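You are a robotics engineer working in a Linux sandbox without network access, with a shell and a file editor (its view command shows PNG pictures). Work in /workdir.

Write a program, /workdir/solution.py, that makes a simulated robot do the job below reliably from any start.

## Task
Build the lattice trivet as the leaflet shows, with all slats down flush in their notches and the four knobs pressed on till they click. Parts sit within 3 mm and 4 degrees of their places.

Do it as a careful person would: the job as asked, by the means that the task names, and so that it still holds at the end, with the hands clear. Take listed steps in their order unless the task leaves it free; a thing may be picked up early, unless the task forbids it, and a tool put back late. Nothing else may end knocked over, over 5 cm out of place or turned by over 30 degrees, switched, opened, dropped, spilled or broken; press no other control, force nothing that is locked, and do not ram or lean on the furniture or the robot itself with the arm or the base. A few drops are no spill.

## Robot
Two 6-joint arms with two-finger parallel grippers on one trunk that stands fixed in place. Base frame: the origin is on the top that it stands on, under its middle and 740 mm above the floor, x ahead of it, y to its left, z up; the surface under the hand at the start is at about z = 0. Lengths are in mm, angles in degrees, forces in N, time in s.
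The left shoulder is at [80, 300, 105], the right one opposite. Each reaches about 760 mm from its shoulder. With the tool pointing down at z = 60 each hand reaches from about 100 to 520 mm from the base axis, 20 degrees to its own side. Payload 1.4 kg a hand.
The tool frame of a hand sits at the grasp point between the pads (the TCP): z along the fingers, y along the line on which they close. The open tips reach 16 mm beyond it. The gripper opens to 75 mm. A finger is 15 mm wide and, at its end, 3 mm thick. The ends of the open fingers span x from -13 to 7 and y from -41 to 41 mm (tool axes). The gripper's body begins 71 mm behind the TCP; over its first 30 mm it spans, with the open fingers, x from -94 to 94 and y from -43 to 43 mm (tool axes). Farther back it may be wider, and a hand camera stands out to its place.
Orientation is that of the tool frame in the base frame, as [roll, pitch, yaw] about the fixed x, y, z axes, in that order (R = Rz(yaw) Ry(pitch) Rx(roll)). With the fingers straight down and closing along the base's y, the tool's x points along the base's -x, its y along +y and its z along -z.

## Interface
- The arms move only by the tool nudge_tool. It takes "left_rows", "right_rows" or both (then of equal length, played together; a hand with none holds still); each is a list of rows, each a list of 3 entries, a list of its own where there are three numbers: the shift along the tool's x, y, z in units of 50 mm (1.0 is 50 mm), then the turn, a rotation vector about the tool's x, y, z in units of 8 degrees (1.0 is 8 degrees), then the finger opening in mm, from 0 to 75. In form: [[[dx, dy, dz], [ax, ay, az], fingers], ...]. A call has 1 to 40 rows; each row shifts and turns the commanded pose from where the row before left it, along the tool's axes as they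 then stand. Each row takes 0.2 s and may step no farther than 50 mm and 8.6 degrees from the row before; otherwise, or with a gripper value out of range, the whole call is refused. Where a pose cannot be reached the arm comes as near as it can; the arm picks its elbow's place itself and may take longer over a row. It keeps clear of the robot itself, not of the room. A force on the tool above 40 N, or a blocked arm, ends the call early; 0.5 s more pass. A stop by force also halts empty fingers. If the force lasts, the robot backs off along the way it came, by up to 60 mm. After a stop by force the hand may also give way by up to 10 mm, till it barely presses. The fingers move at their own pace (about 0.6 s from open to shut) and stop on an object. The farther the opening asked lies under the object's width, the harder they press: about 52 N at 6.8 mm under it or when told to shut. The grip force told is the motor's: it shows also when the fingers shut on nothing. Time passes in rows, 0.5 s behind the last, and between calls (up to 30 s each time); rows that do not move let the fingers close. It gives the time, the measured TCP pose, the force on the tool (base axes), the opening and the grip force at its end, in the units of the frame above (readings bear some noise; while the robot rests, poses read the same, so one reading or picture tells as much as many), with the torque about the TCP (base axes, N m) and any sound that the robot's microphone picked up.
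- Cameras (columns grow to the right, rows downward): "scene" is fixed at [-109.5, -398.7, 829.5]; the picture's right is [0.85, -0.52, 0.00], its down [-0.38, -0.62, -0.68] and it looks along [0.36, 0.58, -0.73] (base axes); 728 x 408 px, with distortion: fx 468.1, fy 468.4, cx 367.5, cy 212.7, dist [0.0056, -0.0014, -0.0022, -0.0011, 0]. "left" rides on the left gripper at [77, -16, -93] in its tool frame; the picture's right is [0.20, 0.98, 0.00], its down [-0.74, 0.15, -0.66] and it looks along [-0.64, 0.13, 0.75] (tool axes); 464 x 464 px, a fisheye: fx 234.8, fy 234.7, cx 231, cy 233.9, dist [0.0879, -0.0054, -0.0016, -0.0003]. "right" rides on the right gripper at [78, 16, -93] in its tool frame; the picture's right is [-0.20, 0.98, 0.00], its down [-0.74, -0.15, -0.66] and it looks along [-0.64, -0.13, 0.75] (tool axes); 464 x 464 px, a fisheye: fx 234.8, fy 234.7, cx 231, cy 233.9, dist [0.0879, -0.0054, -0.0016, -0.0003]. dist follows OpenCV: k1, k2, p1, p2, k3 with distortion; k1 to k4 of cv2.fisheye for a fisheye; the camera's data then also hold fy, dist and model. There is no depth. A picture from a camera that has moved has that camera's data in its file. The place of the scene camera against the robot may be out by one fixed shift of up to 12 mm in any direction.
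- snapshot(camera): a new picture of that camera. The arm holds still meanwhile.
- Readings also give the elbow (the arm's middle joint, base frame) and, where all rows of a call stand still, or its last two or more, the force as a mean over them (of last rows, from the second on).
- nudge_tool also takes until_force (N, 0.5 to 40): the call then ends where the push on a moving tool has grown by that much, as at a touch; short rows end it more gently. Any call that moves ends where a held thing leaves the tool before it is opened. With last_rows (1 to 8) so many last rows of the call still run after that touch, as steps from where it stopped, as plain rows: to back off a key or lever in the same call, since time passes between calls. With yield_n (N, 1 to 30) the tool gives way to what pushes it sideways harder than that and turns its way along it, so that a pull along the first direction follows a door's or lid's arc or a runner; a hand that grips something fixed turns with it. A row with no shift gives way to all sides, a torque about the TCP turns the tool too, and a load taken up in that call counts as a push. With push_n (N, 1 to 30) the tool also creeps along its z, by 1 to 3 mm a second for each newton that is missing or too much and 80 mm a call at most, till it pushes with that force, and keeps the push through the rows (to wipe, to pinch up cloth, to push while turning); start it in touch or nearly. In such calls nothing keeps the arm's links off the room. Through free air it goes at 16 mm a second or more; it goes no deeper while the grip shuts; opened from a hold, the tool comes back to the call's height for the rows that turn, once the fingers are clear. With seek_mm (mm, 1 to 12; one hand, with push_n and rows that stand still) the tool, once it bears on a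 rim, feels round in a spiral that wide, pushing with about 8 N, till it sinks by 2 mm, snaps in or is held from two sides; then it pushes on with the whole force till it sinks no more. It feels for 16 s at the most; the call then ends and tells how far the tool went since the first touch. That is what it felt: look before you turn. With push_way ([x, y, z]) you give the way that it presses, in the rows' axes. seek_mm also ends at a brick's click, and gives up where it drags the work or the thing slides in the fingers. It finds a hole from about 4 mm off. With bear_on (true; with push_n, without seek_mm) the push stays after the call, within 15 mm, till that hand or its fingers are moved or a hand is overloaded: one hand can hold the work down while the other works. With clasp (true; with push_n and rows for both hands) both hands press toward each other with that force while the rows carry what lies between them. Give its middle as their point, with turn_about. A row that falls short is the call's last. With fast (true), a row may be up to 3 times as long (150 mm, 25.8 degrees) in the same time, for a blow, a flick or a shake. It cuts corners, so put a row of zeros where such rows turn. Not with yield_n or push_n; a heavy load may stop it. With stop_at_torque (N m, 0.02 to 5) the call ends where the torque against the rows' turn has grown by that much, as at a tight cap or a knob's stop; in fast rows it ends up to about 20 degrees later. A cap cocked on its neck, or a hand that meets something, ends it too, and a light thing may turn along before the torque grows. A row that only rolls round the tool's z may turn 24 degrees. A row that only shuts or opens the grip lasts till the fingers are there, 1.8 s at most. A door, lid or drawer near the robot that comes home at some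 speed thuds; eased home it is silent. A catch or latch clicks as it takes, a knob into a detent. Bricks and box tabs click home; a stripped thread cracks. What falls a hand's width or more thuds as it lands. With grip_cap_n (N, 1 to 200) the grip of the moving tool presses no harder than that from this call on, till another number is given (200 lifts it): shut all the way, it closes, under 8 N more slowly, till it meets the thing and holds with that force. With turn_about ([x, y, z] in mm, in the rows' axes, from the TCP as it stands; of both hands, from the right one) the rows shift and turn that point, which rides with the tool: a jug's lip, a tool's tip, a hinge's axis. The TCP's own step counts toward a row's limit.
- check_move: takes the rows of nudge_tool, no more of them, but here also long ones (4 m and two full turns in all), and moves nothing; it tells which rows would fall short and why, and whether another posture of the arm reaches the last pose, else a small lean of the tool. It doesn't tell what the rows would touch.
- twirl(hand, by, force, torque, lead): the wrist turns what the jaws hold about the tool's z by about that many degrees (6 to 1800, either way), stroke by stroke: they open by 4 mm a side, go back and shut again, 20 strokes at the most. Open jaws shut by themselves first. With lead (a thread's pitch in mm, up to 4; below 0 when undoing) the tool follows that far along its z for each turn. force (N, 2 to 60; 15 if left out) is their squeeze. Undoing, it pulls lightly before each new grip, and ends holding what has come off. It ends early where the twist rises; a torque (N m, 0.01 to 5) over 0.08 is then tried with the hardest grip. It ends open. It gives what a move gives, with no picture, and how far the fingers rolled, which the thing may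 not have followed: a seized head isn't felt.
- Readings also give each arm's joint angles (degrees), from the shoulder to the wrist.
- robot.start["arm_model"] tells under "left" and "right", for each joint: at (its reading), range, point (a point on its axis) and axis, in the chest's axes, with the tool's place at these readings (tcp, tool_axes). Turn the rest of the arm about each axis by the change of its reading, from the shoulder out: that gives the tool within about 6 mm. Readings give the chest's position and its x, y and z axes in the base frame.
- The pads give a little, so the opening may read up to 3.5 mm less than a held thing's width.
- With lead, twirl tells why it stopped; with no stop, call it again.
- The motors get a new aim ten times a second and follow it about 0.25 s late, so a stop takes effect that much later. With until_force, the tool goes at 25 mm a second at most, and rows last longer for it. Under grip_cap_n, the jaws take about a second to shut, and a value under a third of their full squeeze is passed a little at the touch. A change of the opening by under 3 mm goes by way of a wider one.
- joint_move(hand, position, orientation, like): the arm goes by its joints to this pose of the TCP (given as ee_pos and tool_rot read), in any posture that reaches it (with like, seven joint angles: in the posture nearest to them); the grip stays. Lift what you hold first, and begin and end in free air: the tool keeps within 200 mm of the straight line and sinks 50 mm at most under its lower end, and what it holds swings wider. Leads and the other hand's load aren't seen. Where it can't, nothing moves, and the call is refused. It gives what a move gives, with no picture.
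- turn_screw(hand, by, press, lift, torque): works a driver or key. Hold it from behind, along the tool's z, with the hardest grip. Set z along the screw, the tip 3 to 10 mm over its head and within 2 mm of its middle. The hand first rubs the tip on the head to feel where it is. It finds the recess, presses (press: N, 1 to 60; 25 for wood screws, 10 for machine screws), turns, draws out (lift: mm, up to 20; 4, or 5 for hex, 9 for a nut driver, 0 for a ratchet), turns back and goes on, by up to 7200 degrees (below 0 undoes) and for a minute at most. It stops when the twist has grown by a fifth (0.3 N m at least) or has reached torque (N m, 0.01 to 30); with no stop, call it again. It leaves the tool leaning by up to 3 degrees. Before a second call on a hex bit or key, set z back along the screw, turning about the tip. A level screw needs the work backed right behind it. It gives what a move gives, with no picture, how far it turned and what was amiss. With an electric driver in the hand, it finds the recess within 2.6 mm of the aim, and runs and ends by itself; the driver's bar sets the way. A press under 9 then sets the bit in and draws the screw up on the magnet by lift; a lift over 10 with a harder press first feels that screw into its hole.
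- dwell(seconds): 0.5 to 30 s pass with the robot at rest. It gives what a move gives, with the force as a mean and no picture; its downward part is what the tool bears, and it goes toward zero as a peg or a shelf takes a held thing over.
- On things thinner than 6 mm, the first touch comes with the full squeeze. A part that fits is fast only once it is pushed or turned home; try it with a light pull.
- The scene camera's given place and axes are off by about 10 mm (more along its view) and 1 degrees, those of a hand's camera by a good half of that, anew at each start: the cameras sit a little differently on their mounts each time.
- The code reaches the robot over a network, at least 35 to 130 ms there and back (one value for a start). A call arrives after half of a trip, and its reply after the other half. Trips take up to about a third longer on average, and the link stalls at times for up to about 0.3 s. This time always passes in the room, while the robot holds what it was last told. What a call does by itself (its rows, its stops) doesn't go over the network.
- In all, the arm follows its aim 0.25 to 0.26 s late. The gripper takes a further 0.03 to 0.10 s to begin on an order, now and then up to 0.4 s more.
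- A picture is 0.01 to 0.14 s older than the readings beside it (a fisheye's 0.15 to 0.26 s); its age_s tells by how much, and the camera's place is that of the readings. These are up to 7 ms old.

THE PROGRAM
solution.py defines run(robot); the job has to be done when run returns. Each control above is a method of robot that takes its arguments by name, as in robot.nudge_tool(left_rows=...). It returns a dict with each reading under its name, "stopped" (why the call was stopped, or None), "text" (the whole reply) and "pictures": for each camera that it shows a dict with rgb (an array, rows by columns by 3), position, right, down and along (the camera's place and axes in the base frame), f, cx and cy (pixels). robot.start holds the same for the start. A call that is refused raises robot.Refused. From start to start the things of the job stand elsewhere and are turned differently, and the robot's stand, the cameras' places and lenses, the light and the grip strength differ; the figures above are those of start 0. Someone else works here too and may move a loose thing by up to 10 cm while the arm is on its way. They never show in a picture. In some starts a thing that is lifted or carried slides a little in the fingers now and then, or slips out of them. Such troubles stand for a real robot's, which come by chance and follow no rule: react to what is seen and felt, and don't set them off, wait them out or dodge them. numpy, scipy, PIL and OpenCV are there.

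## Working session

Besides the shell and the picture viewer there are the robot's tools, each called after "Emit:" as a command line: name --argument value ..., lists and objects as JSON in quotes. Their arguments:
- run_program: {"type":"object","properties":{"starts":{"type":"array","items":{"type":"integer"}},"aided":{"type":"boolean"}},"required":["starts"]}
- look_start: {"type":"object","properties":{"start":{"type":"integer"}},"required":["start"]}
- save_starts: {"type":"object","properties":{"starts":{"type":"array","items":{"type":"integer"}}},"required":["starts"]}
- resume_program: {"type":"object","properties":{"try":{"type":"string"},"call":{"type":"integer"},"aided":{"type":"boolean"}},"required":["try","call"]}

Start 0 reads:
clock: 0.0
left_ee_pos: [397.6, 294.3, 128.4]
left_tool_rot: [-179.4, -0.2, -179.8]
left_contact_force: [1.4, -1.6, 0.0]
left_ft_torque: [0.0, 0.04, 0.01]
left_grip_width: 75.0
left_finger_force: 0.0
left_joint angles: [0.6, 25.0, 0.0, 73.3, 82.0, 89.4, 0.8]
left_elbow: [191.3, 300.2, 343.9]
right_ee_pos: [397.1, -293.9, 125.6]
right_tool_rot: [179.3, -0.6, 179.8]
right_contact_force: [0.0, 0.6, 0.5]
right_ft_torque: [-0.01, 0.02, 0.02]
right_grip_width: 74.9
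right_finger_force: 0.0
right_joint angles: [0.6, 25.2, 0.0, 73.7, 81.7, 89.3, 0.7]
right_elbow: [189.3, -298.5, 346.0]
chest position: [0.1, 0.1, 104.9]
chest axes: [[1.0, 0.0, 0.0], [0.0, 1.0, 0.0], [0.0, 0.0, 1.0]]
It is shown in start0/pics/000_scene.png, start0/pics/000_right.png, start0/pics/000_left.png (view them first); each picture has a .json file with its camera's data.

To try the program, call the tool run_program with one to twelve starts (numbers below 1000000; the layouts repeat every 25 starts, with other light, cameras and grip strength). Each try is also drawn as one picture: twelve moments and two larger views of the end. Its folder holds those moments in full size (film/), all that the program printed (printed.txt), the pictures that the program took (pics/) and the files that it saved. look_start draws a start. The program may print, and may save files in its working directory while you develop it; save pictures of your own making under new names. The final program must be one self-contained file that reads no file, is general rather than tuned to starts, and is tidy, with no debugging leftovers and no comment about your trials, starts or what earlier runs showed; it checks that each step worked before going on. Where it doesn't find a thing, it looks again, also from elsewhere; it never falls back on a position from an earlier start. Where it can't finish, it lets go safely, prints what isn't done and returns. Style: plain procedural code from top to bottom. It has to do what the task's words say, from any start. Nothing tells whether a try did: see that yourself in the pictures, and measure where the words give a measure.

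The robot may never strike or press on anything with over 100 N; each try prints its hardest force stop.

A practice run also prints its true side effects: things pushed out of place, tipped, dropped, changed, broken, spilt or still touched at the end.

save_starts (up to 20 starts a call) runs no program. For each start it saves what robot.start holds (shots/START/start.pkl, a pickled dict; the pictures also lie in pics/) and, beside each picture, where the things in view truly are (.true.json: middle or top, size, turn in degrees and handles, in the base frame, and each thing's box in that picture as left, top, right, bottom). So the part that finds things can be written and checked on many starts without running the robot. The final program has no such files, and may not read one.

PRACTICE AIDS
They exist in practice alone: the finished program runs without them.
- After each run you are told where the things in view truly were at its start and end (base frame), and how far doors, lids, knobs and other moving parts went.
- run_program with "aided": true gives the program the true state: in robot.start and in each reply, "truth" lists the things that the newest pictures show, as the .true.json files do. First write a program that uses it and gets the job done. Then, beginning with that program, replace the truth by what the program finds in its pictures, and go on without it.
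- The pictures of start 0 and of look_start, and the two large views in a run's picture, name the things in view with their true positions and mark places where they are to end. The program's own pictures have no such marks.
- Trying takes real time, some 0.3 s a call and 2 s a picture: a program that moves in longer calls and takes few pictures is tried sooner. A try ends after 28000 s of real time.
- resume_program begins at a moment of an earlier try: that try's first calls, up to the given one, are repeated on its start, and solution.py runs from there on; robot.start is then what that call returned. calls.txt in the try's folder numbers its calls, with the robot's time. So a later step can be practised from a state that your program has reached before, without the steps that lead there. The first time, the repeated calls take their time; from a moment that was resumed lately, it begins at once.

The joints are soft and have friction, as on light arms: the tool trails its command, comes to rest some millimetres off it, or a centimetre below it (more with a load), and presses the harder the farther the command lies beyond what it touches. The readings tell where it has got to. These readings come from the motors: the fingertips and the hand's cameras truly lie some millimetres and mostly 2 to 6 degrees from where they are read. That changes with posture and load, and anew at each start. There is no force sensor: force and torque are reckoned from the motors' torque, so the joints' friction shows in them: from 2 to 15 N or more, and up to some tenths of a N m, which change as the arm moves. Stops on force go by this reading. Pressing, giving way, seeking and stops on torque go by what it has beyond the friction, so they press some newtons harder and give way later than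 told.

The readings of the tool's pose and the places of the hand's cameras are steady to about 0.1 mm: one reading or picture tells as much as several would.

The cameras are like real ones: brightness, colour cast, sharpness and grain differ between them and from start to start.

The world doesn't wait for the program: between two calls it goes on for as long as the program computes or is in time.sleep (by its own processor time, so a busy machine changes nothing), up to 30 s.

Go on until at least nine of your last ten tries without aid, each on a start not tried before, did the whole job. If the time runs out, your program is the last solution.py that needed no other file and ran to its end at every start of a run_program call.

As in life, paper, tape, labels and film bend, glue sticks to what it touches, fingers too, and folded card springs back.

```bash
cd /workdir; ls -laR . | head -50; cat start0/pics/*.json; nproc; free -g; python3 -V; python3 -c "import cv2, numpy, scipy; print(cv2.__version__, numpy.__version__, scipy.__version__)"
```

```text
.:
total 16
drwxr-xr-x  4 agent agent 4096 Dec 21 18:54 .
drwxr-xr-x 22 root  root  4096 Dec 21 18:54 ..
drwxr-xr-x  2 agent agent 4096 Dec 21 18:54 pics
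drwxr-xr-x  3 agent agent 4096 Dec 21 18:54 start0

./pics:
total 8
drwxr-xr-x 2 agent agent 4096 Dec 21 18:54 .
drwxr-xr-x 4 agent agent 4096 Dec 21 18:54 ..

./start0:
total 12
drwxr-xr-x 3 agent agent 4096 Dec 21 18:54 .
drwxr-xr-x 4 agent agent 4096 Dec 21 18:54 ..
drwxr-xr-x 2 agent agent 4096 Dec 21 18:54 pics

./start0/pics:
total 964
drwxr-xr-x 2 agent agent   4096 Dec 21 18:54 .
drwxr-xr-x 3 agent agent   4096 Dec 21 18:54 ..
-rw-r--r-- 1 agent agent    274 Jan  1  1970 000_left.json
-rw-r--r-- 1 agent agent 289293 Jan  1  1970 000_left.png
-rw-r--r-- 1 agent agent    274 Jan  1  1970 000_right.json
-rw-r--r-- 1 agent agent 254207 Jan  1  1970 000_right.png
-rw-r--r-- 1 agent agent    276 Jan  1  1970 000_scene.json
-rw-r--r-- 1 agent agent 414962 Jan  1  1970 000_scene.png
{"position": [319.9, 279.4, 222.5], "right": [-0.2063, 0.9784, -0.0111], "down": [0.7406, 0.1636, 0.6518], "along": [0.6395, 0.1263, -0.7584], "f": 234.8, "cx": 231.0, "cy": 233.9, "fy": 234.7, "dist": [0.0879, -0.0054, -0.0016, -0.0003], "model": "fisheye", "age_s": 0.206}{"position": [320.9, -279.0, 220.3], "right": [0.2057, 0.9785, 0.0084], "down": [0.7448, -0.1621, 0.6473], "along": [0.6347, -0.127, -0.7622], "f": 234.8, "cx": 231.0, "cy": 233.9, "fy": 234.7, "dist": [0.0879, -0.0054, -0.0016, -0.0003], "model": "fisheye", "age_s": 0.228}{"position": [-109.5, -398.7, 829.5], "right": [0.8531, -0.5218, 0.0], "down": [-0.3817, -0.624, -0.6819], "along": [0.3558, 0.5817, -0.7315], "f": 468.1, "cx": 367.5, "cy": 212.7, "fy": 468.4, "dist": [0.0056, -0.0014, -0.0022, -0.0011, 0], "model": "radial", "age_s": 0.098}2
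               total        used        free      shared  buff/cache   available
Mem:               3           0           3           0           0           3
Swap:              0           0           0
Python 3.13.15
4.12.0 2.3.5 1.16.1
```

View /workdir/start0/pics/000_scene.png

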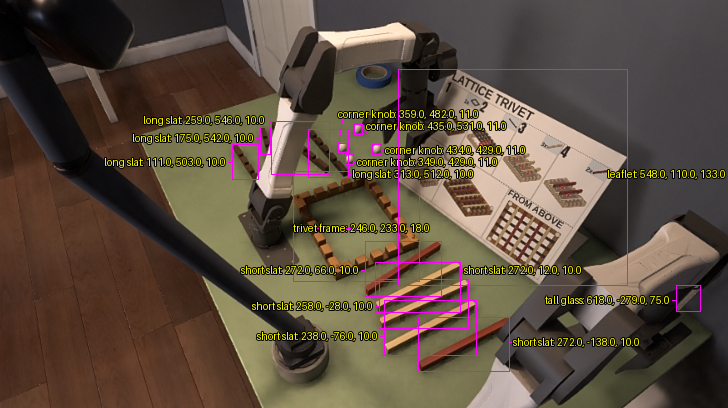

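View /workdir/start0/pics/000_right.png

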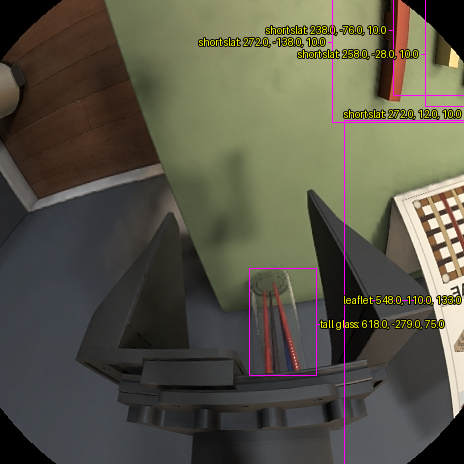

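View /workdir/start0/pics/000_left.png

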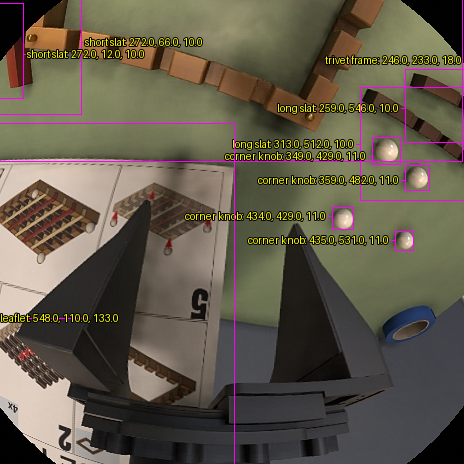

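Emit:
save_starts --starts '[0,1,2,3,4,5,6,7,8,9,10,11,12,13,14,15,16,17,18,19]'

```text
shots/0: start.pkl, pics/000_scene.true.json, pics/000_right.true.json, pics/000_left.true.json
shots/1: start.pkl, pics/000_scene.true.json, pics/000_right.true.json, pics/000_left.true.json
shots/2: start.pkl, pics/000_scene.true.json, pics/000_right.true.json, pics/000_left.true.json
shots/3: start.pkl, pics/000_scene.true.json, pics/000_right.true.json, pics/000_left.true.json
shots/4: start.pkl, pics/000_scene.true.json, pics/000_right.true.json, pics/000_left.true.json
shots/5: start.pkl, pics/000_scene.true.json, pics/000_right.true.json, pics/000_left.true.json
shots/6: start.pkl, pics/000_scene.true.json, pics/000_right.true.json, pics/000_left.true.json
shots/7: start.pkl, pics/000_scene.true.json, pics/000_right.true.json, pics/000_left.true.json
shots/8: start.pkl, pics/000_scene.true.json, pics/000_right.true.json, pics/000_left.true.json
shots/9: start.pkl, pics/000_scene.true.json, pics/000_right.true.json, pics/000_left.true.json
shots/10: start.pkl, pics/000_scene.true.json, pics/000_right.true.json, pics/000_left.true.json
shots/11: start.pkl, pics/000_scene.true.json, pics/000_right.true.json, pics/000_left.true.json
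shots/12: start.pkl, pics/000_scene.true.json, pics/000_right.true.json, pics/000_left.true.json
shots/13: start.pkl, pics/000_scene.true.json, pics/000_right.true.json, pics/000_left.true.json
shots/14: start.pkl, pics/000_scene.true.json, pics/000_right.true.json, pics/000_left.true.json
shots/15: start.pkl, pics/000_scene.true.json, pics/000_right.true.json, pics/000_left.true.json
shots/16: start.pkl, pics/000_scene.true.json, pics/000_right.true.json, pics/000_left.true.json
shots/17: start.pkl, pics/000_scene.true.json, pics/000_right.true.json, pics/000_left.true.json
shots/18: start.pkl, pics/000_scene.true.json, pics/000_right.true.json, pics/000_left.true.json
shots/19: start.pkl, pics/000_scene.true.json, pics/000_right.true.json, pics/000_left.true.json
```

Emit:
look_start --start 1

```text
clock: 0.0
left_ee_pos: [167.2, 535.4, 122.2]
left_tool_rot: [-179.7, -0.9, -179.4]
left_contact_force: [-1.0, 1.0, 0.0]
left_ft_torque: [0.02, 0.01, 0.01]
left_grip_width: 75.0
left_finger_force: 0.1
left_joint angles: [-57.0, 2.4, 0.0, 103.0, 75.4, 90.6, -56.4]
left_elbow: [72.7, 325.8, 370.1]
right_ee_pos: [386.5, -221.0, 128.8]
right_tool_rot: [179.7, -1.2, -179.8]
right_contact_force: [0.7, 0.3, 0.5]
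right_ft_torque: [0.02, 0.03, -0.02]
right_grip_width: 75.0
right_finger_force: 0.0
right_joint angles: [11.8, 25.2, 0.0, 73.0, 82.8, 89.5, 11.6]
right_elbow: [190.4, -274.0, 345.7]
chest position: [0.0, 0.2, 105.1]
chest axes: [[1.0, 0.0, 0.0], [0.0, 1.0, 0.0], [0.0, 0.0, 1.0]]
pictures: runs/002_start1/pics/000_scene.png, runs/002_start1/pics/000_right.png, runs/002_start1/pics/000_left.png
```

```bash
cd /workdir; ls -R shots/0 runs | head -50; cat shots/0/pics/000_scene.true.json; echo; cat shots/0/pics/000_left.true.json
```

```text
runs:
002_start1

runs/002_start1:
pics

runs/002_start1/pics:
000_left.json
000_left.png
000_right.json
000_right.png
000_scene.json
000_scene.png

shots/0:
pics
start.pkl

shots/0/pics:
000_left.json
000_left.png
000_left.true.json
000_right.json
000_right.png
000_right.true.json
000_scene.json
000_scene.png
000_scene.true.json
{"time_s": 0.0, "things": [{"name": "trivet frame", "centre": [246.0, 233.0, 18.0], "size": [250.0, 200.0, 36.0], "yaw": -95.0, "tilt": 0, "foot_top_z": [0.0, 36.0], "box": [293, 171, 419, 281]}, {"name": "long slat", "centre": [111.0, 503.0, 10.0], "size": [250.0, 12.0, 20.0], "yaw": -90.0, "tilt": 0, "foot_top_z": [0.0, 20.0], "box": [232, 144, 258, 179]}, {"name": "long slat", "centre": [175.0, 542.0, 10.0], "size": [250.0, 12.0, 20.0], "yaw": -104.0, "tilt": 0, "foot_top_z": [0.0, 20.0], "box": [260, 127, 270, 154]}, {"name": "long slat", "centre": [259.0, 546.0, 10.0], "size": [250.0, 12.0, 20.0], "yaw": -80.0, "tilt": 0, "foot_top_z": [0.0, 20.0], "box": [271, 121, 329, 174]}, {"name": "long slat", "centre": [313.0, 512.0, 10.0], "size": [250.0, 12.0, 20.0], "yaw": -90.0, "tilt": 0, "foot_top_z": [0.0, 20.0], "box": [308, 129, 348, 177]}, {"name": "short slat", "centre": [238.0, -76.0, 10.0], "size": [200.0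, 12.0, 20.0], "yaw": -3.0, "tilt": 0, "foot_top_z": [0.0, 20.0], "box": [384, 300, 476, 355]}, {"name": "short slat", "centre": [272.0, 66.0, 10.0], "size": [200.0, 12.0, 20.0], "yaw": 6.0, "tilt": 0, "foot_top_z": [0.0, 20.0], "box": [365, 241, 441, 296]}, {"name": "short slat", "centre": [272.0, 12.0, 10.0], "size": [200.0, 12.0, 20.0], "yaw": -1.0, "tilt": 0, "foot_top_z": [0.0, 20.0], "box": [375, 262, 460, 312]}, {"name": "short slat", "centre": [272.0, -138.0, 10.0], "size": [200.0, 12.0, 20.0], "yaw": -4.0, "tilt": 0, "foot_top_z": [0.0, 20.0], "box": [418, 317, 509, 371]}, {"name": "short slat", "centre": [258.0, -28.0, 10.0], "size": [200.0, 12.0, 20.0], "yaw": -5.0, "tilt": 0, "foot_top_z": [0.0, 20.0], "box": [379, 279, 468, 328]}, {"name": "corner knob", "centre": [435.0, 531.0, 11.0], "size": [22.0, 21.0, 22.0], "yaw": 125.0, "tilt": 0, "foot_top_z": [0.0, 22.0], "box": [354, 124, 362, 134]}, {"name": "corner knob", "centre": [434.0, 429.0, 11.0], "size": [22.0, 21.0, 22.0], "yaw": 57.0, "tilt": 0, "foot_top_z": [0.0, 22.0], "box": [372, 144, 381, 154]}, {"name": "corner knob", "centre": [359.0, 482.0, 11.0], "size": [22.0, 21.0, 22.0], "yaw": 67.0, "tilt": 0, "foot_top_z": [0.0, 22.0], "box": [338, 143, 347, 152]}, {"name": "corner knob", "centre": [349.0, 429.0, 11.0], "size": [22.0, 21.0, 22.0], "yaw": 111.0, "tilt": 0, "foot_top_z": [0.0, 22.0], "box": [345, 154, 353, 164]}, {"name": "tall glass", "centre": [618.0, -279.0, 75.0], "size": [64.0, 62.0, 150.0], "yaw": -70.0, "tilt": 0, "foot_top_z": [0.0, 150.0], "box": [676, 285, 700, 311]}, {"name": "leaflet", "centre": [548.0, 110.0, 133.0], "size": [420.0, 193.0, 265.0], "yaw": -80.0, "tilt": 0, "foot_top_z": [0.0, 265.0], "box": [398, 69, 627, 285]}]}
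{"time_s": 0.0, "things": [{"name": "trivet frame", "centre": [246.0, 233.0, 18.0], "size": [250.0, 200.0, 36.0], "yaw": -95.0, "tilt": 0, "foot_top_z": [0.0, 36.0], "box": [-29, -28, 462, 161]}, {"name": "long slat", "centre": [111.0, 503.0, 10.0], "size": [250.0, 12.0, 20.0], "yaw": -90.0, "tilt": 0, "foot_top_z": [0.0, 20.0]}, {"name": "long slat", "centre": [175.0, 542.0, 10.0], "size": [250.0, 12.0, 20.0], "yaw": -104.0, "tilt": 0, "foot_top_z": [0.0, 20.0]}, {"name": "long slat", "centre": [259.0, 546.0, 10.0], "size": [250.0, 12.0, 20.0], "yaw": -80.0, "tilt": 0, "foot_top_z": [0.0, 20.0], "box": [405, 69, 515, 142]}, {"name": "long slat", "centre": [313.0, 512.0, 10.0], "size": [250.0, 12.0, 20.0], "yaw": -90.0, "tilt": 0, "foot_top_z": [0.0, 20.0], "box": [360, 87, 511, 200]}, {"name": "short slat", "centre": [238.0, -76.0, 10.0], "size": [200.0, 12.0, 20.0], "yaw": -3.0, "tilt": 0, "foot_top_z": [0.0, 20.0]}, {"name": "short slat", "centre": [272.0, 66.0, 10.0], "size": [200.0, 12.0, 20.0], "yaw": 6.0, "tilt": 0, "foot_top_z": [0.0, 20.0], "box": [-43, -35, 81, 114]}, {"name": "short slat", "centre": [272.0, 12.0, 10.0], "size": [200.0, 12.0, 20.0], "yaw": -1.0, "tilt": 0, "foot_top_z": [0.0, 20.0], "box": [-42, 3, 23, 98]}, {"name": "short slat", "centre": [272.0, -138.0, 10.0], "size": [200.0, 12.0, 20.0], "yaw": -4.0, "tilt": 0, "foot_top_z": [0.0, 20.0]}, {"name": "short slat", "centre": [258.0, -28.0, 10.0], "size": [200.0, 12.0, 20.0], "yaw": -5.0, "tilt": 0, "foot_top_z": [0.0, 20.0]}, {"name": "corner knob", "centre": [435.0, 531.0, 11.0], "size": [22.0, 21.0, 22.0], "yaw": 125.0, "tilt": 0, "foot_top_z": [0.0, 22.0], "box": [395, 231, 413, 250]}, {"name": "corner knob", "centre": [434.0, 429.0, 11.0], "size": [22.0, 21.0, 22.0], "yaw": 57.0, "tilt": 0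, "foot_top_z": [0.0, 22.0], "box": [332, 207, 353, 229]}, {"name": "corner knob", "centre": [359.0, 482.0, 11.0], "size": [22.0, 21.0, 22.0], "yaw": 67.0, "tilt": 0, "foot_top_z": [0.0, 22.0], "box": [405, 165, 429, 190]}, {"name": "corner knob", "centre": [349.0, 429.0, 11.0], "size": [22.0, 21.0, 22.0], "yaw": 111.0, "tilt": 0, "foot_top_z": [0.0, 22.0], "box": [372, 137, 400, 164]}, {"name": "tall glass", "centre": [618.0, -279.0, 75.0], "size": [64.0, 62.0, 150.0], "yaw": -70.0, "tilt": 0, "foot_top_z": [0.0, 150.0]}, {"name": "leaflet", "centre": [548.0, 110.0, 133.0], "size": [420.0, 193.0, 265.0], "yaw": -80.0, "tilt": 0, "foot_top_z": [0.0, 265.0], "box": [-57, 123, 234, 510]}]}
```

View /workdir/runs/002_start1/pics/000_scene.png

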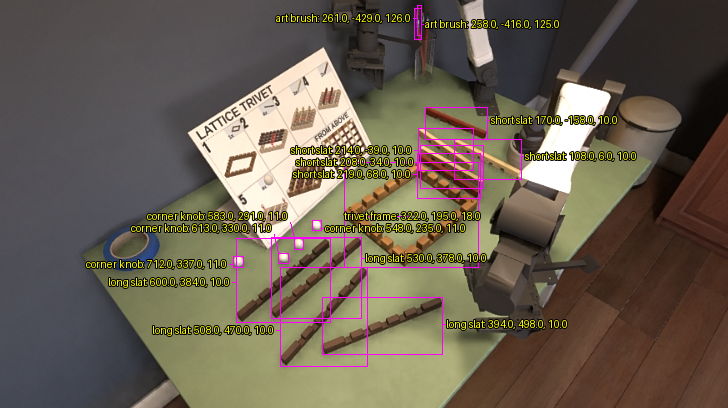

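```bash
cd /workdir; mkdir -p dev; cat > dev/mont.py <<'E'
import cv2,sys,numpy as np
def mont(files,cols,out,scale=1,labels=None):
    ims=[cv2.imread(f) if isinstance(f,str) else f for f in files]
    ims=[cv2.resize(i,None,fx=scale,fy=scale,interpolation=cv2.INTER_CUBIC if scale>1 else cv2.INTER_AREA) for i in ims]
    h=max(i.shape[0] for i in ims);w=max(i.shape[1] for i in ims)
    rows=(len(ims)+cols-1)//cols
    M=np.zeros((rows*h,cols*w,3),np.uint8)
    for k,i in enumerate(ims):
        i=i.copy()
        if labels: cv2.putText(i,str(labels[k]),(4,16),0,0.55,(0,255,255),2)
        M[k//cols*h:k//cols*h+i.shape[0],k%cols*w:k%cols*w+i.shape[1]]=i
    cv2.imwrite(out,M)
if __name__=='__main__':
    mont(sys.argv[4:],int(sys.argv[2]),sys.argv[1],float(sys.argv[3]),[f.split('/')[-1][:14] for f in sys.argv[4:]])
E
python3 - <<'E'
import sys; sys.path.insert(0,'dev')
from mont import mont
mont([f'shots/{i}/pics/000_scene.png' for i in range(0,6)],2,'dev/a.png',1,list(range(0,6)))
mont([f'shots/{i}/pics/000_scene.png' for i in range(6,12)],2,'dev/b.png',1,list(range(6,12)))
import pickle
s=pickle.load(open('shots/0/start.pkl','rb'))
for k,v in s.items():
    if k!='pictures': print(k,v)
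print({k:(v if k!='rgb' else v.shape) for k,v in s['pictures']['left'].items()})
E
```

```text
stopped None
text clock: 0.0
left_ee_pos: [397.6, 294.3, 128.4]
left_tool_rot: [-179.4, -0.2, -179.8]
left_contact_force: [1.4, -1.6, 0.0]
left_ft_torque: [0.0, 0.04, 0.01]
left_grip_width: 75.0
left_finger_force: 0.0
left_joint angles: [0.6, 25.0, 0.0, 73.3, 82.0, 89.4, 0.8]
left_elbow: [191.3, 300.2, 343.9]
right_ee_pos: [397.1, -293.9, 125.6]
right_tool_rot: [179.3, -0.6, 179.8]
right_contact_force: [0.0, 0.6, 0.5]
right_ft_torque: [-0.01, 0.02, 0.02]
right_grip_width: 74.9
right_finger_force: 0.0
right_joint angles: [0.6, 25.2, 0.0, 73.7, 81.7, 89.3, 0.7]
right_elbow: [189.3, -298.5, 346.0]
chest position: [0.1, 0.1, 104.9]
chest axes: [[1.0, 0.0, 0.0], [0.0, 1.0, 0.0], [0.0, 0.0, 1.0]]
clock 0.0
left_ee_pos [397.6, 294.3, 128.4]
left_tool_rot [-179.4, -0.2, -179.8]
left_contact_force [1.4, -1.6, 0.0]
left_ft_torque [0.0, 0.04, 0.01]
left_grip_width 75.0
left_finger_force 0.0
left_joint angles [0.6, 25.0, 0.0, 73.3, 82.0, 89.4, 0.8]
left_elbow [191.3, 300.2, 343.9]
right_ee_pos [397.1, -293.9, 125.6]
right_tool_rot [179.3, -0.6, 179.8]
right_contact_force [0.0, 0.6, 0.5]
right_ft_torque [-0.01, 0.02, 0.02]
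right_grip_width 74.9
right_finger_force 0.0
right_joint angles [0.6, 25.2, 0.0, 73.7, 81.7, 89.3, 0.7]
right_elbow [189.3, -298.5, 346.0]
chest position [0.1, 0.1, 104.9]
chest axes [[1.0, 0.0, 0.0], [0.0, 1.0, 0.0], [0.0, 0.0, 1.0]]
arm_model {'left': {'at': [0.59, 24.99, 0.0, 73.27, 81.96, 89.39, 0.76], 'range': [[-148.0, 173.0], [-88.0, 118.0], [0.0, 0.0], [2.0, 175.0], [-88.0, 88.0], [2.0, 178.0], [-118.0, 118.0]], 'point': [[60.0, 300.0, -40.9], [80.0, 299.8, 0.0], [80.0, 299.8, 0.0], [191.5, 298.6, 239.3], [442.6, 296.1, 263.5], [481.8, 295.7, 189.4], [442.1, 295.7, 154.2]], 'axis': [[0.0, 0.0, -1.0], [0.0102, 0.9999, 0.0], [0.0, 0.0, 0.0], [0.0102, 0.9999, 0.0], [0.0102, 0.9999, 0.0], [0.9999, -0.0102, -0.0039], [0.004, 0.0107, 0.9999]], 'slides': [False, False, False, False, False, False, False], 'tcp': [397.6, 294.2, 23.4], 'tool_axes': [[-1.0, -0.003, 0.004], [-0.0031, 0.9999, -0.0106], [-0.004, -0.0107, -0.9999]]}, 'right': {'at': [0.58, 25.19, 0.0, 73.68, 81.72, 89.29, 0.74], 'range': [[-148.0, 173.0], [-88.0, 118.0], [0.0, 0.0], [2.0, 175.0], [-88.0, 88.0], [2.0, 178.0], [-118.0, 118.0]], 'point': [[60.0, -300.0, -40.9], [80.0, -299.8, 0.0], [80.0, -299.8, 0.0], [192.4, -298.6, 238.9], [443.7, -296.1, 260.4], [482.4, -295.7, 186.0], [442.5, -295.7, 151.2]], 'axis': [[0.0, 0.0, 1.0], [-0.0101, 1.0, 0.0], [0.0, 0.0, 0.0], [-0.0101, 1.0, 0.0], [-0.0101, 1.0, 0.0], [-0.9999, -0.0101, 0.0103], [-0.0105, 0.0123, -0.9999]], 'slides': [False, False, False, False, False, False, False], 'tcp': [397.2, -294.0, 20.6], 'tool_axes': [[-0.9999, 0.0029, 0.0105], [0.003, 0.9999, 0.0122], [-0.0105, 0.0123, -0.9999]]}}
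{'position': array([319.9, 279.4, 222.5]), 'right': array([-0.2063,  0.9784, -0.0111]), 'down': array([0.7406, 0.1636, 0.6518]), 'along': array([ 0.6395,  0.1263, -0.7584]), 'f': 234.8, 'cx': 231.0, 'cy': 233.9, 'fy': 234.7, 'dist': array([ 0.0879, -0.0054, -0.0016, -0.0003]), 'model': 'fisheye', 'age_s': 0.206, 'rgb': (464, 464, 3)}
```

Emit:
save_starts --starts '[20,21,22,23,24,25,26,27,28,29,30,31,32,33,34,35,36,37,38,39]'

```text
shots/20: start.pkl, pics/000_scene.true.json, pics/000_right.true.json, pics/000_left.true.json
shots/21: start.pkl, pics/000_scene.true.json, pics/000_right.true.json, pics/000_left.true.json
shots/22: start.pkl, pics/000_scene.true.json, pics/000_right.true.json, pics/000_left.true.json
shots/23: start.pkl, pics/000_scene.true.json, pics/000_right.true.json, pics/000_left.true.json
shots/24: start.pkl, pics/000_scene.true.json, pics/000_right.true.json, pics/000_left.true.json
shots/25: start.pkl, pics/000_scene.true.json, pics/000_right.true.json, pics/000_left.true.json
shots/26: start.pkl, pics/000_scene.true.json, pics/000_right.true.json, pics/000_left.true.json
shots/27: start.pkl, pics/000_scene.true.json, pics/000_right.true.json, pics/000_left.true.json
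shots/28: start.pkl, pics/000_scene.true.json, pics/000_right.true.json, pics/000_left.true.json
shots/29: start.pkl, pics/000_scene.true.json, pics/000_right.true.json, pics/000_left.true.json
shots/30: start.pkl, pics/000_scene.true.json, pics/000_right.true.json, pics/000_left.true.json
shots/31: start.pkl, pics/000_scene.true.json, pics/000_right.true.json, pics/000_left.true.json
shots/32: start.pkl, pics/000_scene.true.json, pics/000_right.true.json, pics/000_left.true.json
shots/33: start.pkl, pics/000_scene.true.json, pics/000_right.true.json, pics/000_left.true.json
shots/34: start.pkl, pics/000_scene.true.json, pics/000_right.true.json, pics/000_left.true.json
shots/35: start.pkl, pics/000_scene.true.json, pics/000_right.true.json, pics/000_left.true.json
shots/36: start.pkl, pics/000_scene.true.json, pics/000_right.true.json, pics/000_left.true.json
shots/37: start.pkl, pics/000_scene.true.json, pics/000_right.true.json, pics/000_left.true.json
shots/38: start.pkl, pics/000_scene.true.json, pics/000_right.true.json, pics/000_left.true.json
shots/39: start.pkl, pics/000_scene.true.json, pics/000_right.true.json, pics/000_left.true.json
```

View /workdir/dev/a.png

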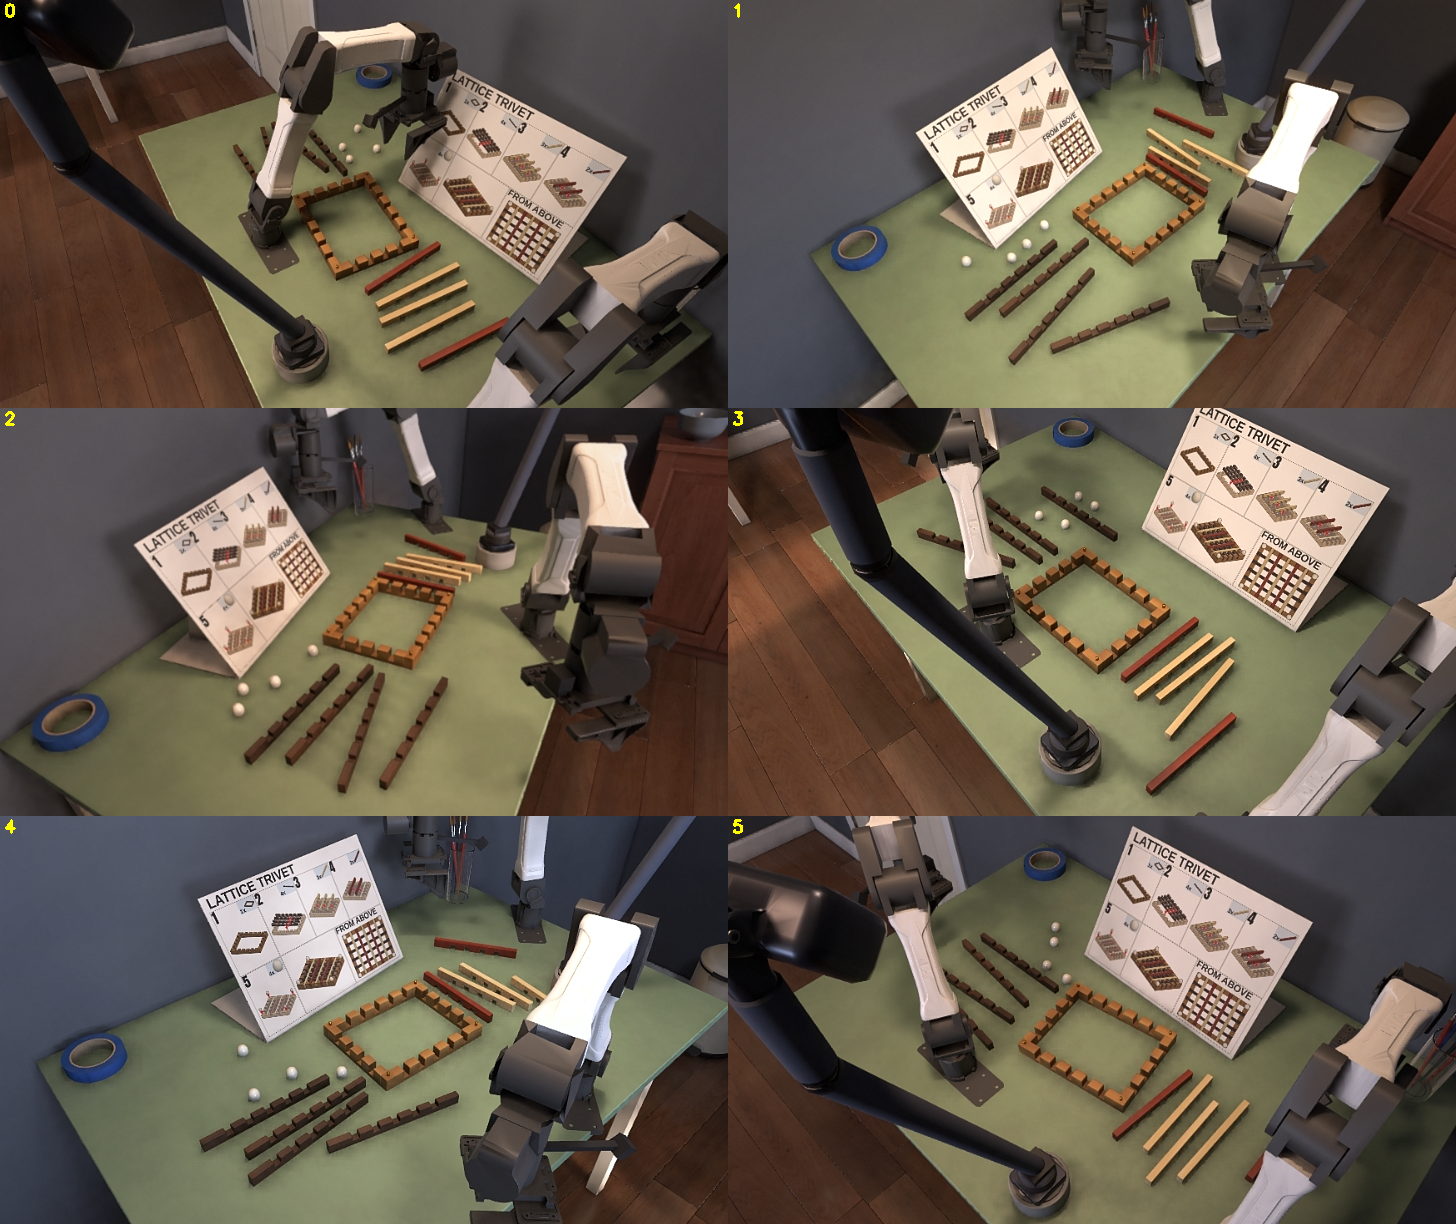

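View /workdir/dev/b.png

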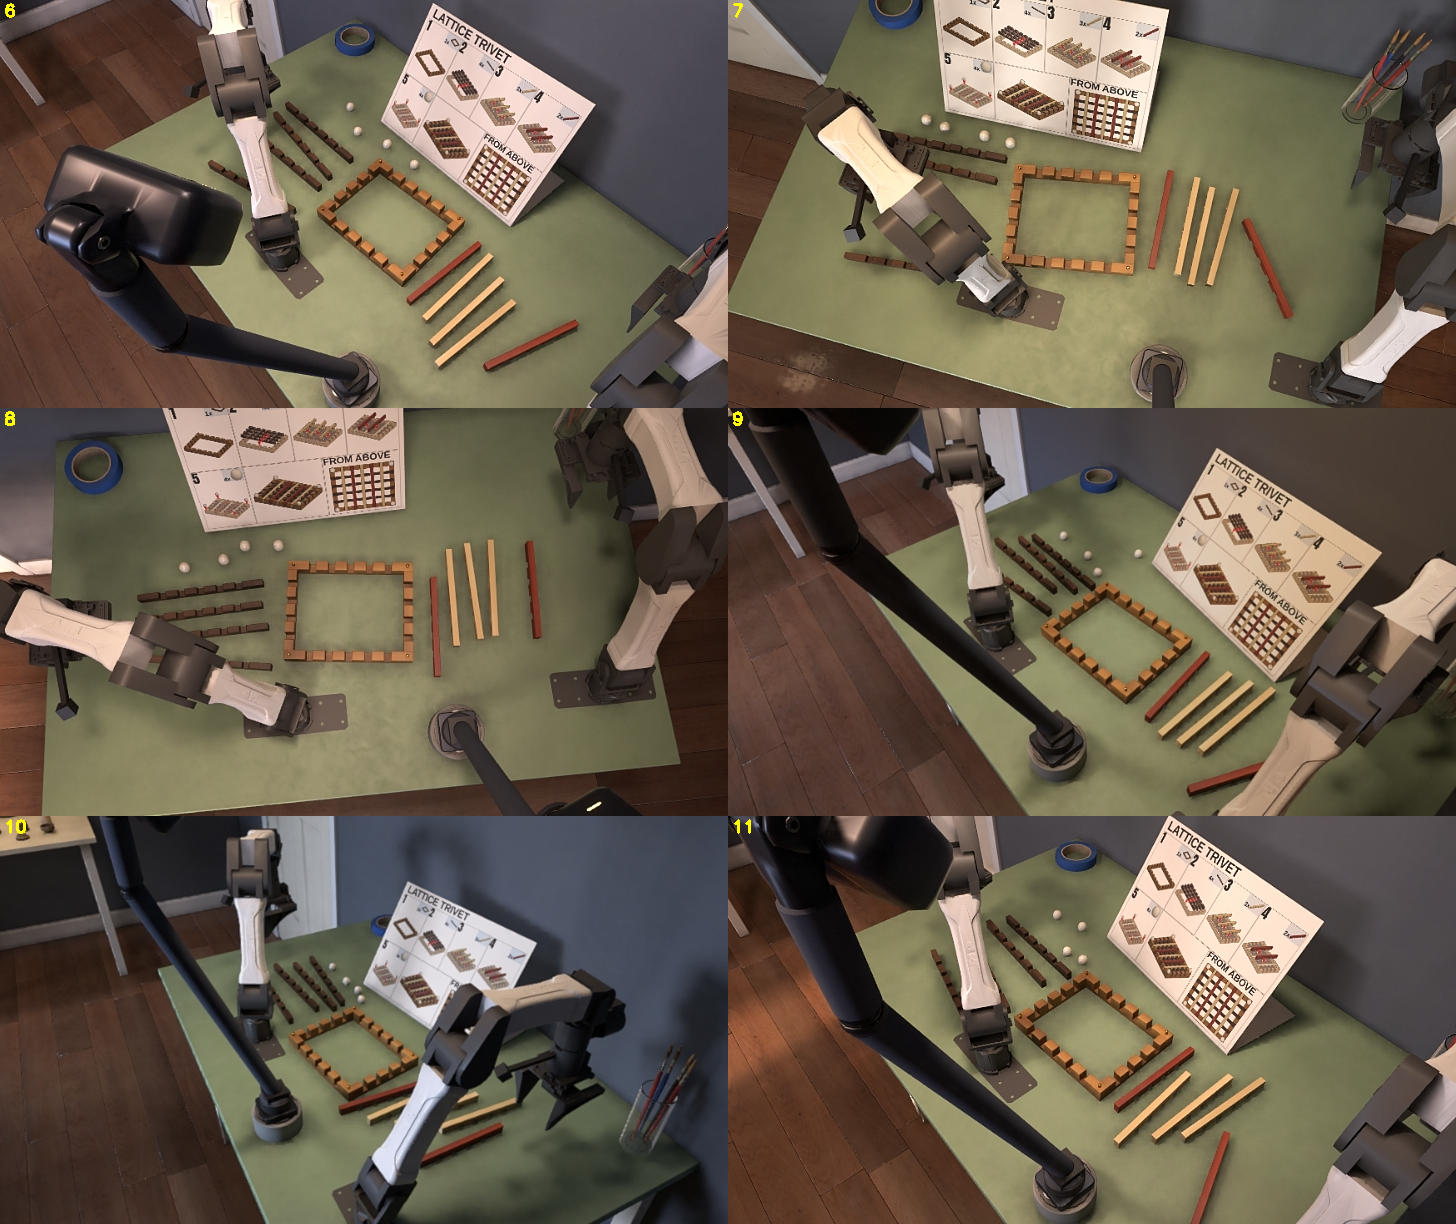

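```bash
cd /workdir; cat > dev/lay.py <<'E'
import json,pickle,numpy as np
for i in range(40):
    th={}
    for c in ['scene','left','right']:
        for t in json.load(open(f'shots/{i}/pics/000_{c}.true.json'))['things']:
            th[(t['name'],tuple(t['centre']))]=t
    s=pickle.load(open(f'shots/{i}/start.pkl','rb'))
    if i<25:
      print(i,'L',s['left_ee_pos'],'R',s['right_ee_pos'],'cam',s['pictures']['scene']['position'])
      for n in ['trivet frame','long slat','short slat','corner knob','leaflet','tall glass']:
        print('   ',n[:5],' '.join('(%d,%d,%d)'%(t['centre'][0],t['centre'][1],t['yaw']) for k,t in th.items() if k[0]==n),end=' ' if n in('trivet frame','corner knob','leaflet') else '\n')
E
python3 dev/lay.py
python3 - <<'E'
import cv2,numpy as np
im=cv2.imread('shots/3/pics/000_scene.png')
src=np.float32([[467,-8],[660,79],[570,223],[415,120]])
H=cv2.getPerspectiveTransform(src,np.float32([[0,0],[1260,0],[1260,890],[0,890]]))
cv2.imwrite('dev/a.png',cv2.warpPerspective(im,H,(1260,890),flags=cv2.INTER_CUBIC))
E
```

```text
0 L [397.6, 294.3, 128.4] R [397.1, -293.9, 125.6] cam [-109.5 -398.7  829.5]
    trive (246,233,-95)     long  (111,503,-90) (175,542,-104) (259,546,-80) (313,512,-90)
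    short (238,-76,-3) (272,66,6) (272,12,-1) (272,-138,-4) (258,-28,-5)
    corne (435,531,125) (434,429,57) (359,482,67) (349,429,111)     leafl (548,110,-80)     tall  (618,-279,-70)
1 L [167.2, 535.4, 122.2] R [386.5, -221.0, 128.8] cam [403.1 931.5 800.9]
    trive (322,195,-137)     long  (394,498,-157) (508,470,-126) (530,378,-132) (600,384,-131)
    short (108,6,-43) (219,68,-48) (208,34,-45) (170,-158,-40) (214,-39,-52)
    corne (712,337,34) (613,330,47) (583,291,44) (548,235,52)     leafl      tall  
2 L [200.0, 626.6, 114.5] R [387.6, -219.8, 127.1] cam [593.7 996.  621.7]
    trive (344,180,-132)     long  (398,487,-134) (481,457,-121) (521,406,-137) (583,384,-137)
    short (140,-15,-39) (243,56,-43) (212,16,-41) (129,-105,-60) (177,3,-45)
    corne (683,353,28) (672,302,52) (612,300,62) (528,231,35)     leafl      tall  
3 L [188.3, 629.8, 111.6] R [397.7, -295.4, 124.8] cam [-230.5 -330.4  836.2]
    trive (235,223,-87)     long  (140,540,-66) (230,521,-85) (278,521,-87) (407,467,-86)
    short (241,-68,8) (266,54,1) (256,10,0) (153,-129,-1) (280,-23,-1)
    corne (449,514,80) (332,520,90) (454,460,120) (359,454,107)     leafl      tall  (618,-279,-70)
4 L [203.5, 625.5, 113.8] R [298.9, -242.6, 127.2] cam [ 374.5 1045.1  758.6]
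    trive (375,175,-137)     long  (381,410,-149) (517,452,-131) (530,410,-134) (601,403,-138)
    short (70,54,-51) (262,47,-48) (220,17,-39) (209,-154,-12) (177,3,-45)
    corne (636,367,22) (685,253,48) (578,308,41) (485,299,26)     leafl      tall  
5 L [190.5, 627.4, 111.6] R [397.8, -294.2, 125.5] cam [-163.7 -302.2  881.1]
    trive (283,131,-81)     long  (146,410,-96) (196,429,-86) (270,439,-96) (328,423,-89)
    short (269,-165,0) (252,-40,-5) (270,-86,2) (350,-249,1) (230,-127,1)
    corne (469,444,99) (431,409,92) (366,367,76) (366,304,98)     leafl      tall  (618,-379,-70)
6 L [187.9, 629.5, 111.5] R [397.3, -294.4, 124.9] cam [-136.3 -218.4  939.9]
    trive (289,221,-84)     long  (107,492,-74) (214,512,-85) (271,521,-94) (327,529,-88)
    short (239,-77,-3) (286,52,-1) (283,11,3) (300,-160,-16) (260,-36,1)
    corne (442,543,76) (429,387,56) (402,466,59) (433,298,120)     leafl      tall  (618,-279,-70)
7 L [158.5, 539.2, 124.6] R [398.0, -294.4, 125.9] cam [ -36.    85.1 1088.2]
    trive (242,227,-80)     long  (72,507,-84) (196,507,-108) (278,522,-90) (324,517,-88)
    short (281,-63,-3) (286,60,2) (286,7,1) (243,-157,35) (273,-23,0)
    corne (373,580,88) (366,537,95) (368,451,85) (367,395,90)     leafl      tall  (618,-279,-70)
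8 L [187.4, 630.0, 117.1] R [398.2, -294.7, 125.0] cam [ -26.9  164.9 1089.8]
    trive (254,177,-96)     long  (177,462,-99) (237,465,-89) (280,475,-87) (326,471,-88)
    short (276,-112,-6) (208,12,-4) (264,-30,-3) (265,-194,-4) (273,-73,0)
    corne (380,504,86) (415,380,114) (390,424,90) (409,311,125)     leafl      tall  (618,-329,-70)
9 L [188.6, 630.6, 110.0] R [398.0, -295.0, 124.7] cam [-195.5 -359.4  788.2]
    trive (249,136,-85)     long  (171,410,-83) (234,461,-88) (277,428,-92) (313,412,-90)
    short (292,-159,-1) (265,-35,9) (259,-87,2) (217,-231,-22) (273,-123,0)
    corne (378,491,86) (477,309,127) (376,386,69) (354,322,105)     leafl      tall  (618,-379,-70)
10 L [189.6, 629.8, 116.9] R [397.5, -294.5, 126.3] cam [-217.3 -791.3  882. ]
    trive (235,132,-80)     long  (151,432,-91) (217,448,-84) (264,429,-87) (307,441,-93)
    short (385,-178,-3) (225,-37,-3) (265,-79,3) (300,-224,0) (309,-125,-2)
    corne (352,495,119) (355,410,106) (363,355,90) (351,313,87)     leafl      tall  (618,-379,-70)
11 L [188.2, 630.4, 118.2] R [397.5, -294.6, 125.9] cam [-220.3 -318.3  850. ]
    trive (249,230,-87)     long  (94,516,-103) (183,506,-105) (265,525,-95) (317,509,-92)
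    short (314,-60,-4) (266,66,1) (218,22,6) (185,-139,24) (273,-23,0)
    corne (423,571,60) (442,497,95) (359,450,64) (368,405,88)     leafl      tall  (618,-279,-70)
12 L [188.2, 628.7, 114.5] R [398.0, -295.4, 125.2] cam [-347.8 -379.4  678.3]
    trive (237,242,-93)     long  (145,545,-109) (220,534,-92) (281,550,-91) (318,515,-87)
    short (266,-62,1) (306,62,2) (298,23,-4) (200,-137,-28) (238,-23,-3)
    corne (441,572,80) (381,522,95) (359,468,80) (377,382,101)     leafl      tall  (618,-279,-70)
13 L [398.0, 294.0, 129.3] R [308.0, -294.0, 180.2] cam [389.7 942.8 699.5]
    trive (335,194,-127)     long  (457,491,-104) (531,416,-135) (549,384,-136) (612,381,-139)
    short (103,10,-46) (237,53,-43) (223,15,-44) (149,-149,-73) (190,-23,-45)
    corne (728,277,59) (642,297,52) (646,217,12) (546,162,31)     leafl      tall  
14 L [188.5, 630.1, 111.2] R [397.4, -294.2, 124.9] cam [-175.9 -501.5  645.7]
    trive (244,172,-88)     long  (153,467,-104) (235,473,-91) (269,462,-90) (314,451,-95)
    short (343,-119,-7) (233,19,1) (267,-41,1) (345,-203,16) (263,-74,2)
    corne (486,467,73) (364,463,99) (359,409,98) (363,350,90)     leafl      tall  (618,-329,-70)
15 L [193.3, 627.9, 112.6] R [397.5, -294.9, 124.9] cam [-109.2 -542.2  651. ]
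    trive (242,129,-94)     long  (169,415,-91) (228,403,-84) (269,412,-90) (297,444,-90)
    short (256,-173,4) (293,-32,-5) (236,-82,-7) (267,-234,-7) (259,-125,-1)
    corne (366,459,92) (368,411,118) (370,368,89) (342,329,92)     leafl      tall  (618,-379,-70)
16 L [206.8, 622.6, 112.7] R [387.6, -218.9, 126.6] cam [686.6 979.8 629.4]
    trive (365,179,-133)     long  (490,438,-131) (390,461,-137) (543,390,-144) (606,357,-134)
    short (217,-106,-41) (256,46,-44) (229,13,-47) (169,-157,-57) (175,9,-51)
    corne (684,375,40) (638,330,38) (581,277,32) (557,243,53)     leafl      tall  
17 L [188.6, 629.7, 111.4] R [397.5, -293.9, 125.0] cam [-121.9 -239.8  950.2]
    trive (242,228,-90)     long  (116,527,-87) (207,530,-89) (255,523,-94) (292,512,-90)
    short (345,-62,-4) (241,72,3) (183,23,-5) (187,-140,-18) (273,-23,0)
    corne (384,594,66) (412,534,81) (330,470,85) (331,392,93)     leafl      tall  (618,-279,-70)
18 L [162.9, 536.4, 122.8] R [397.1, -295.4, 126.2] cam [-145.9 -376.7  823.6]
    trive (245,128,-86)     long  (162,442,-96) (219,427,-93) (266,436,-90) (302,439,-90)
    short (304,-176,2) (273,-38,5) (290,-90,-1) (175,-225,0) (308,-131,-6)
    corne (382,482,90) (406,401,108) (352,360,107) (401,281,113)     leafl      tall  (618,-379,-70)
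19 L [158.7, 536.9, 123.3] R [397.3, -294.3, 124.9] cam [  43.2  -98.8 1042.8]
    trive (271,173,-95)     long  (132,462,-87) (199,466,-86) (271,465,-86) (326,498,-90)
    short (336,-117,-3) (258,1,2) (279,-43,-2) (269,-180,-18) (314,-80,3)
    corne (400,545,80) (414,383,70) (374,424,89) (439,342,91)     leafl      tall  (618,-329,-70)
20 L [397.3, 294.4, 126.4] R [307.8, -294.1, 178.6] cam [ 167.2  380.4 1090.5]
    trive (387,161,-135)     long  (325,434,-107) (411,380,-138) (527,420,-135) (670,280,-135)
    short (123,-7,-53) (159,140,-47) (228,15,-49) (160,-129,-43) (179,-2,-45)
    corne (716,241,58) (643,168,66) (601,145,51) (568,278,56)     leafl      tall  
21 L [397.3, 294.6, 117.4] R [397.9, -293.9, 125.2] cam [ -34.5 -349.   893.5]
    trive (296,124,-92)     long  (149,314,-87) (210,448,-98) (271,403,-95) (328,397,-91)
    short (253,-165,1) (307,-34,-4) (291,-80,5) (229,-236,-22) (244,-128,-1)
    corne (415,478,115) (399,416,78) (401,342,77) (394,295,77)     leafl (540,188,-89)     tall  
22 L [187.9, 628.1, 113.9] R [387.6, -218.5, 125.7] cam [312.1 882.  829.8]
    trive (343,202,-131)     long  (380,481,-118) (527,424,-137) (485,455,-137) (575,408,-129)
    short (147,-14,-48) (210,93,-48) (234,10,-43) (132,-89,-63) (185,6,-49)
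    corne (713,313,57) (504,268,55) (581,308,8) (542,239,31)     leafl      tall  (240,-422,-115)
23 L [396.8, 294.1, 118.8] R [299.0, -243.0, 126.8] cam [-692.4 -150.8  806.3]
    trive (327,196,-140)     long  (477,452,-131) (507,408,-138) (581,409,-135) (622,269,-133)
    short (185,-58,-42) (204,84,-47) (208,34,-45) (146,-136,-28) (141,36,-45)
    corne (659,366,62) (497,269,14) (577,339,18) (552,291,33)     leafl      tall  
24 L [175.2, 532.3, 120.5] R [308.1, -294.9, 179.8] cam [669.6 900.  704.3]
    trive (372,172,-136)     long  (347,410,-121) (525,469,-126) (552,400,-129) (609,373,-137)
    short (144,-40,-45) (262,55,-40) (184,62,-48) (117,-126,-14) (191,-36,-47)
    corne (729,310,6) (660,270,28) (608,316,39) (549,254,29)     leafl      tall  
```

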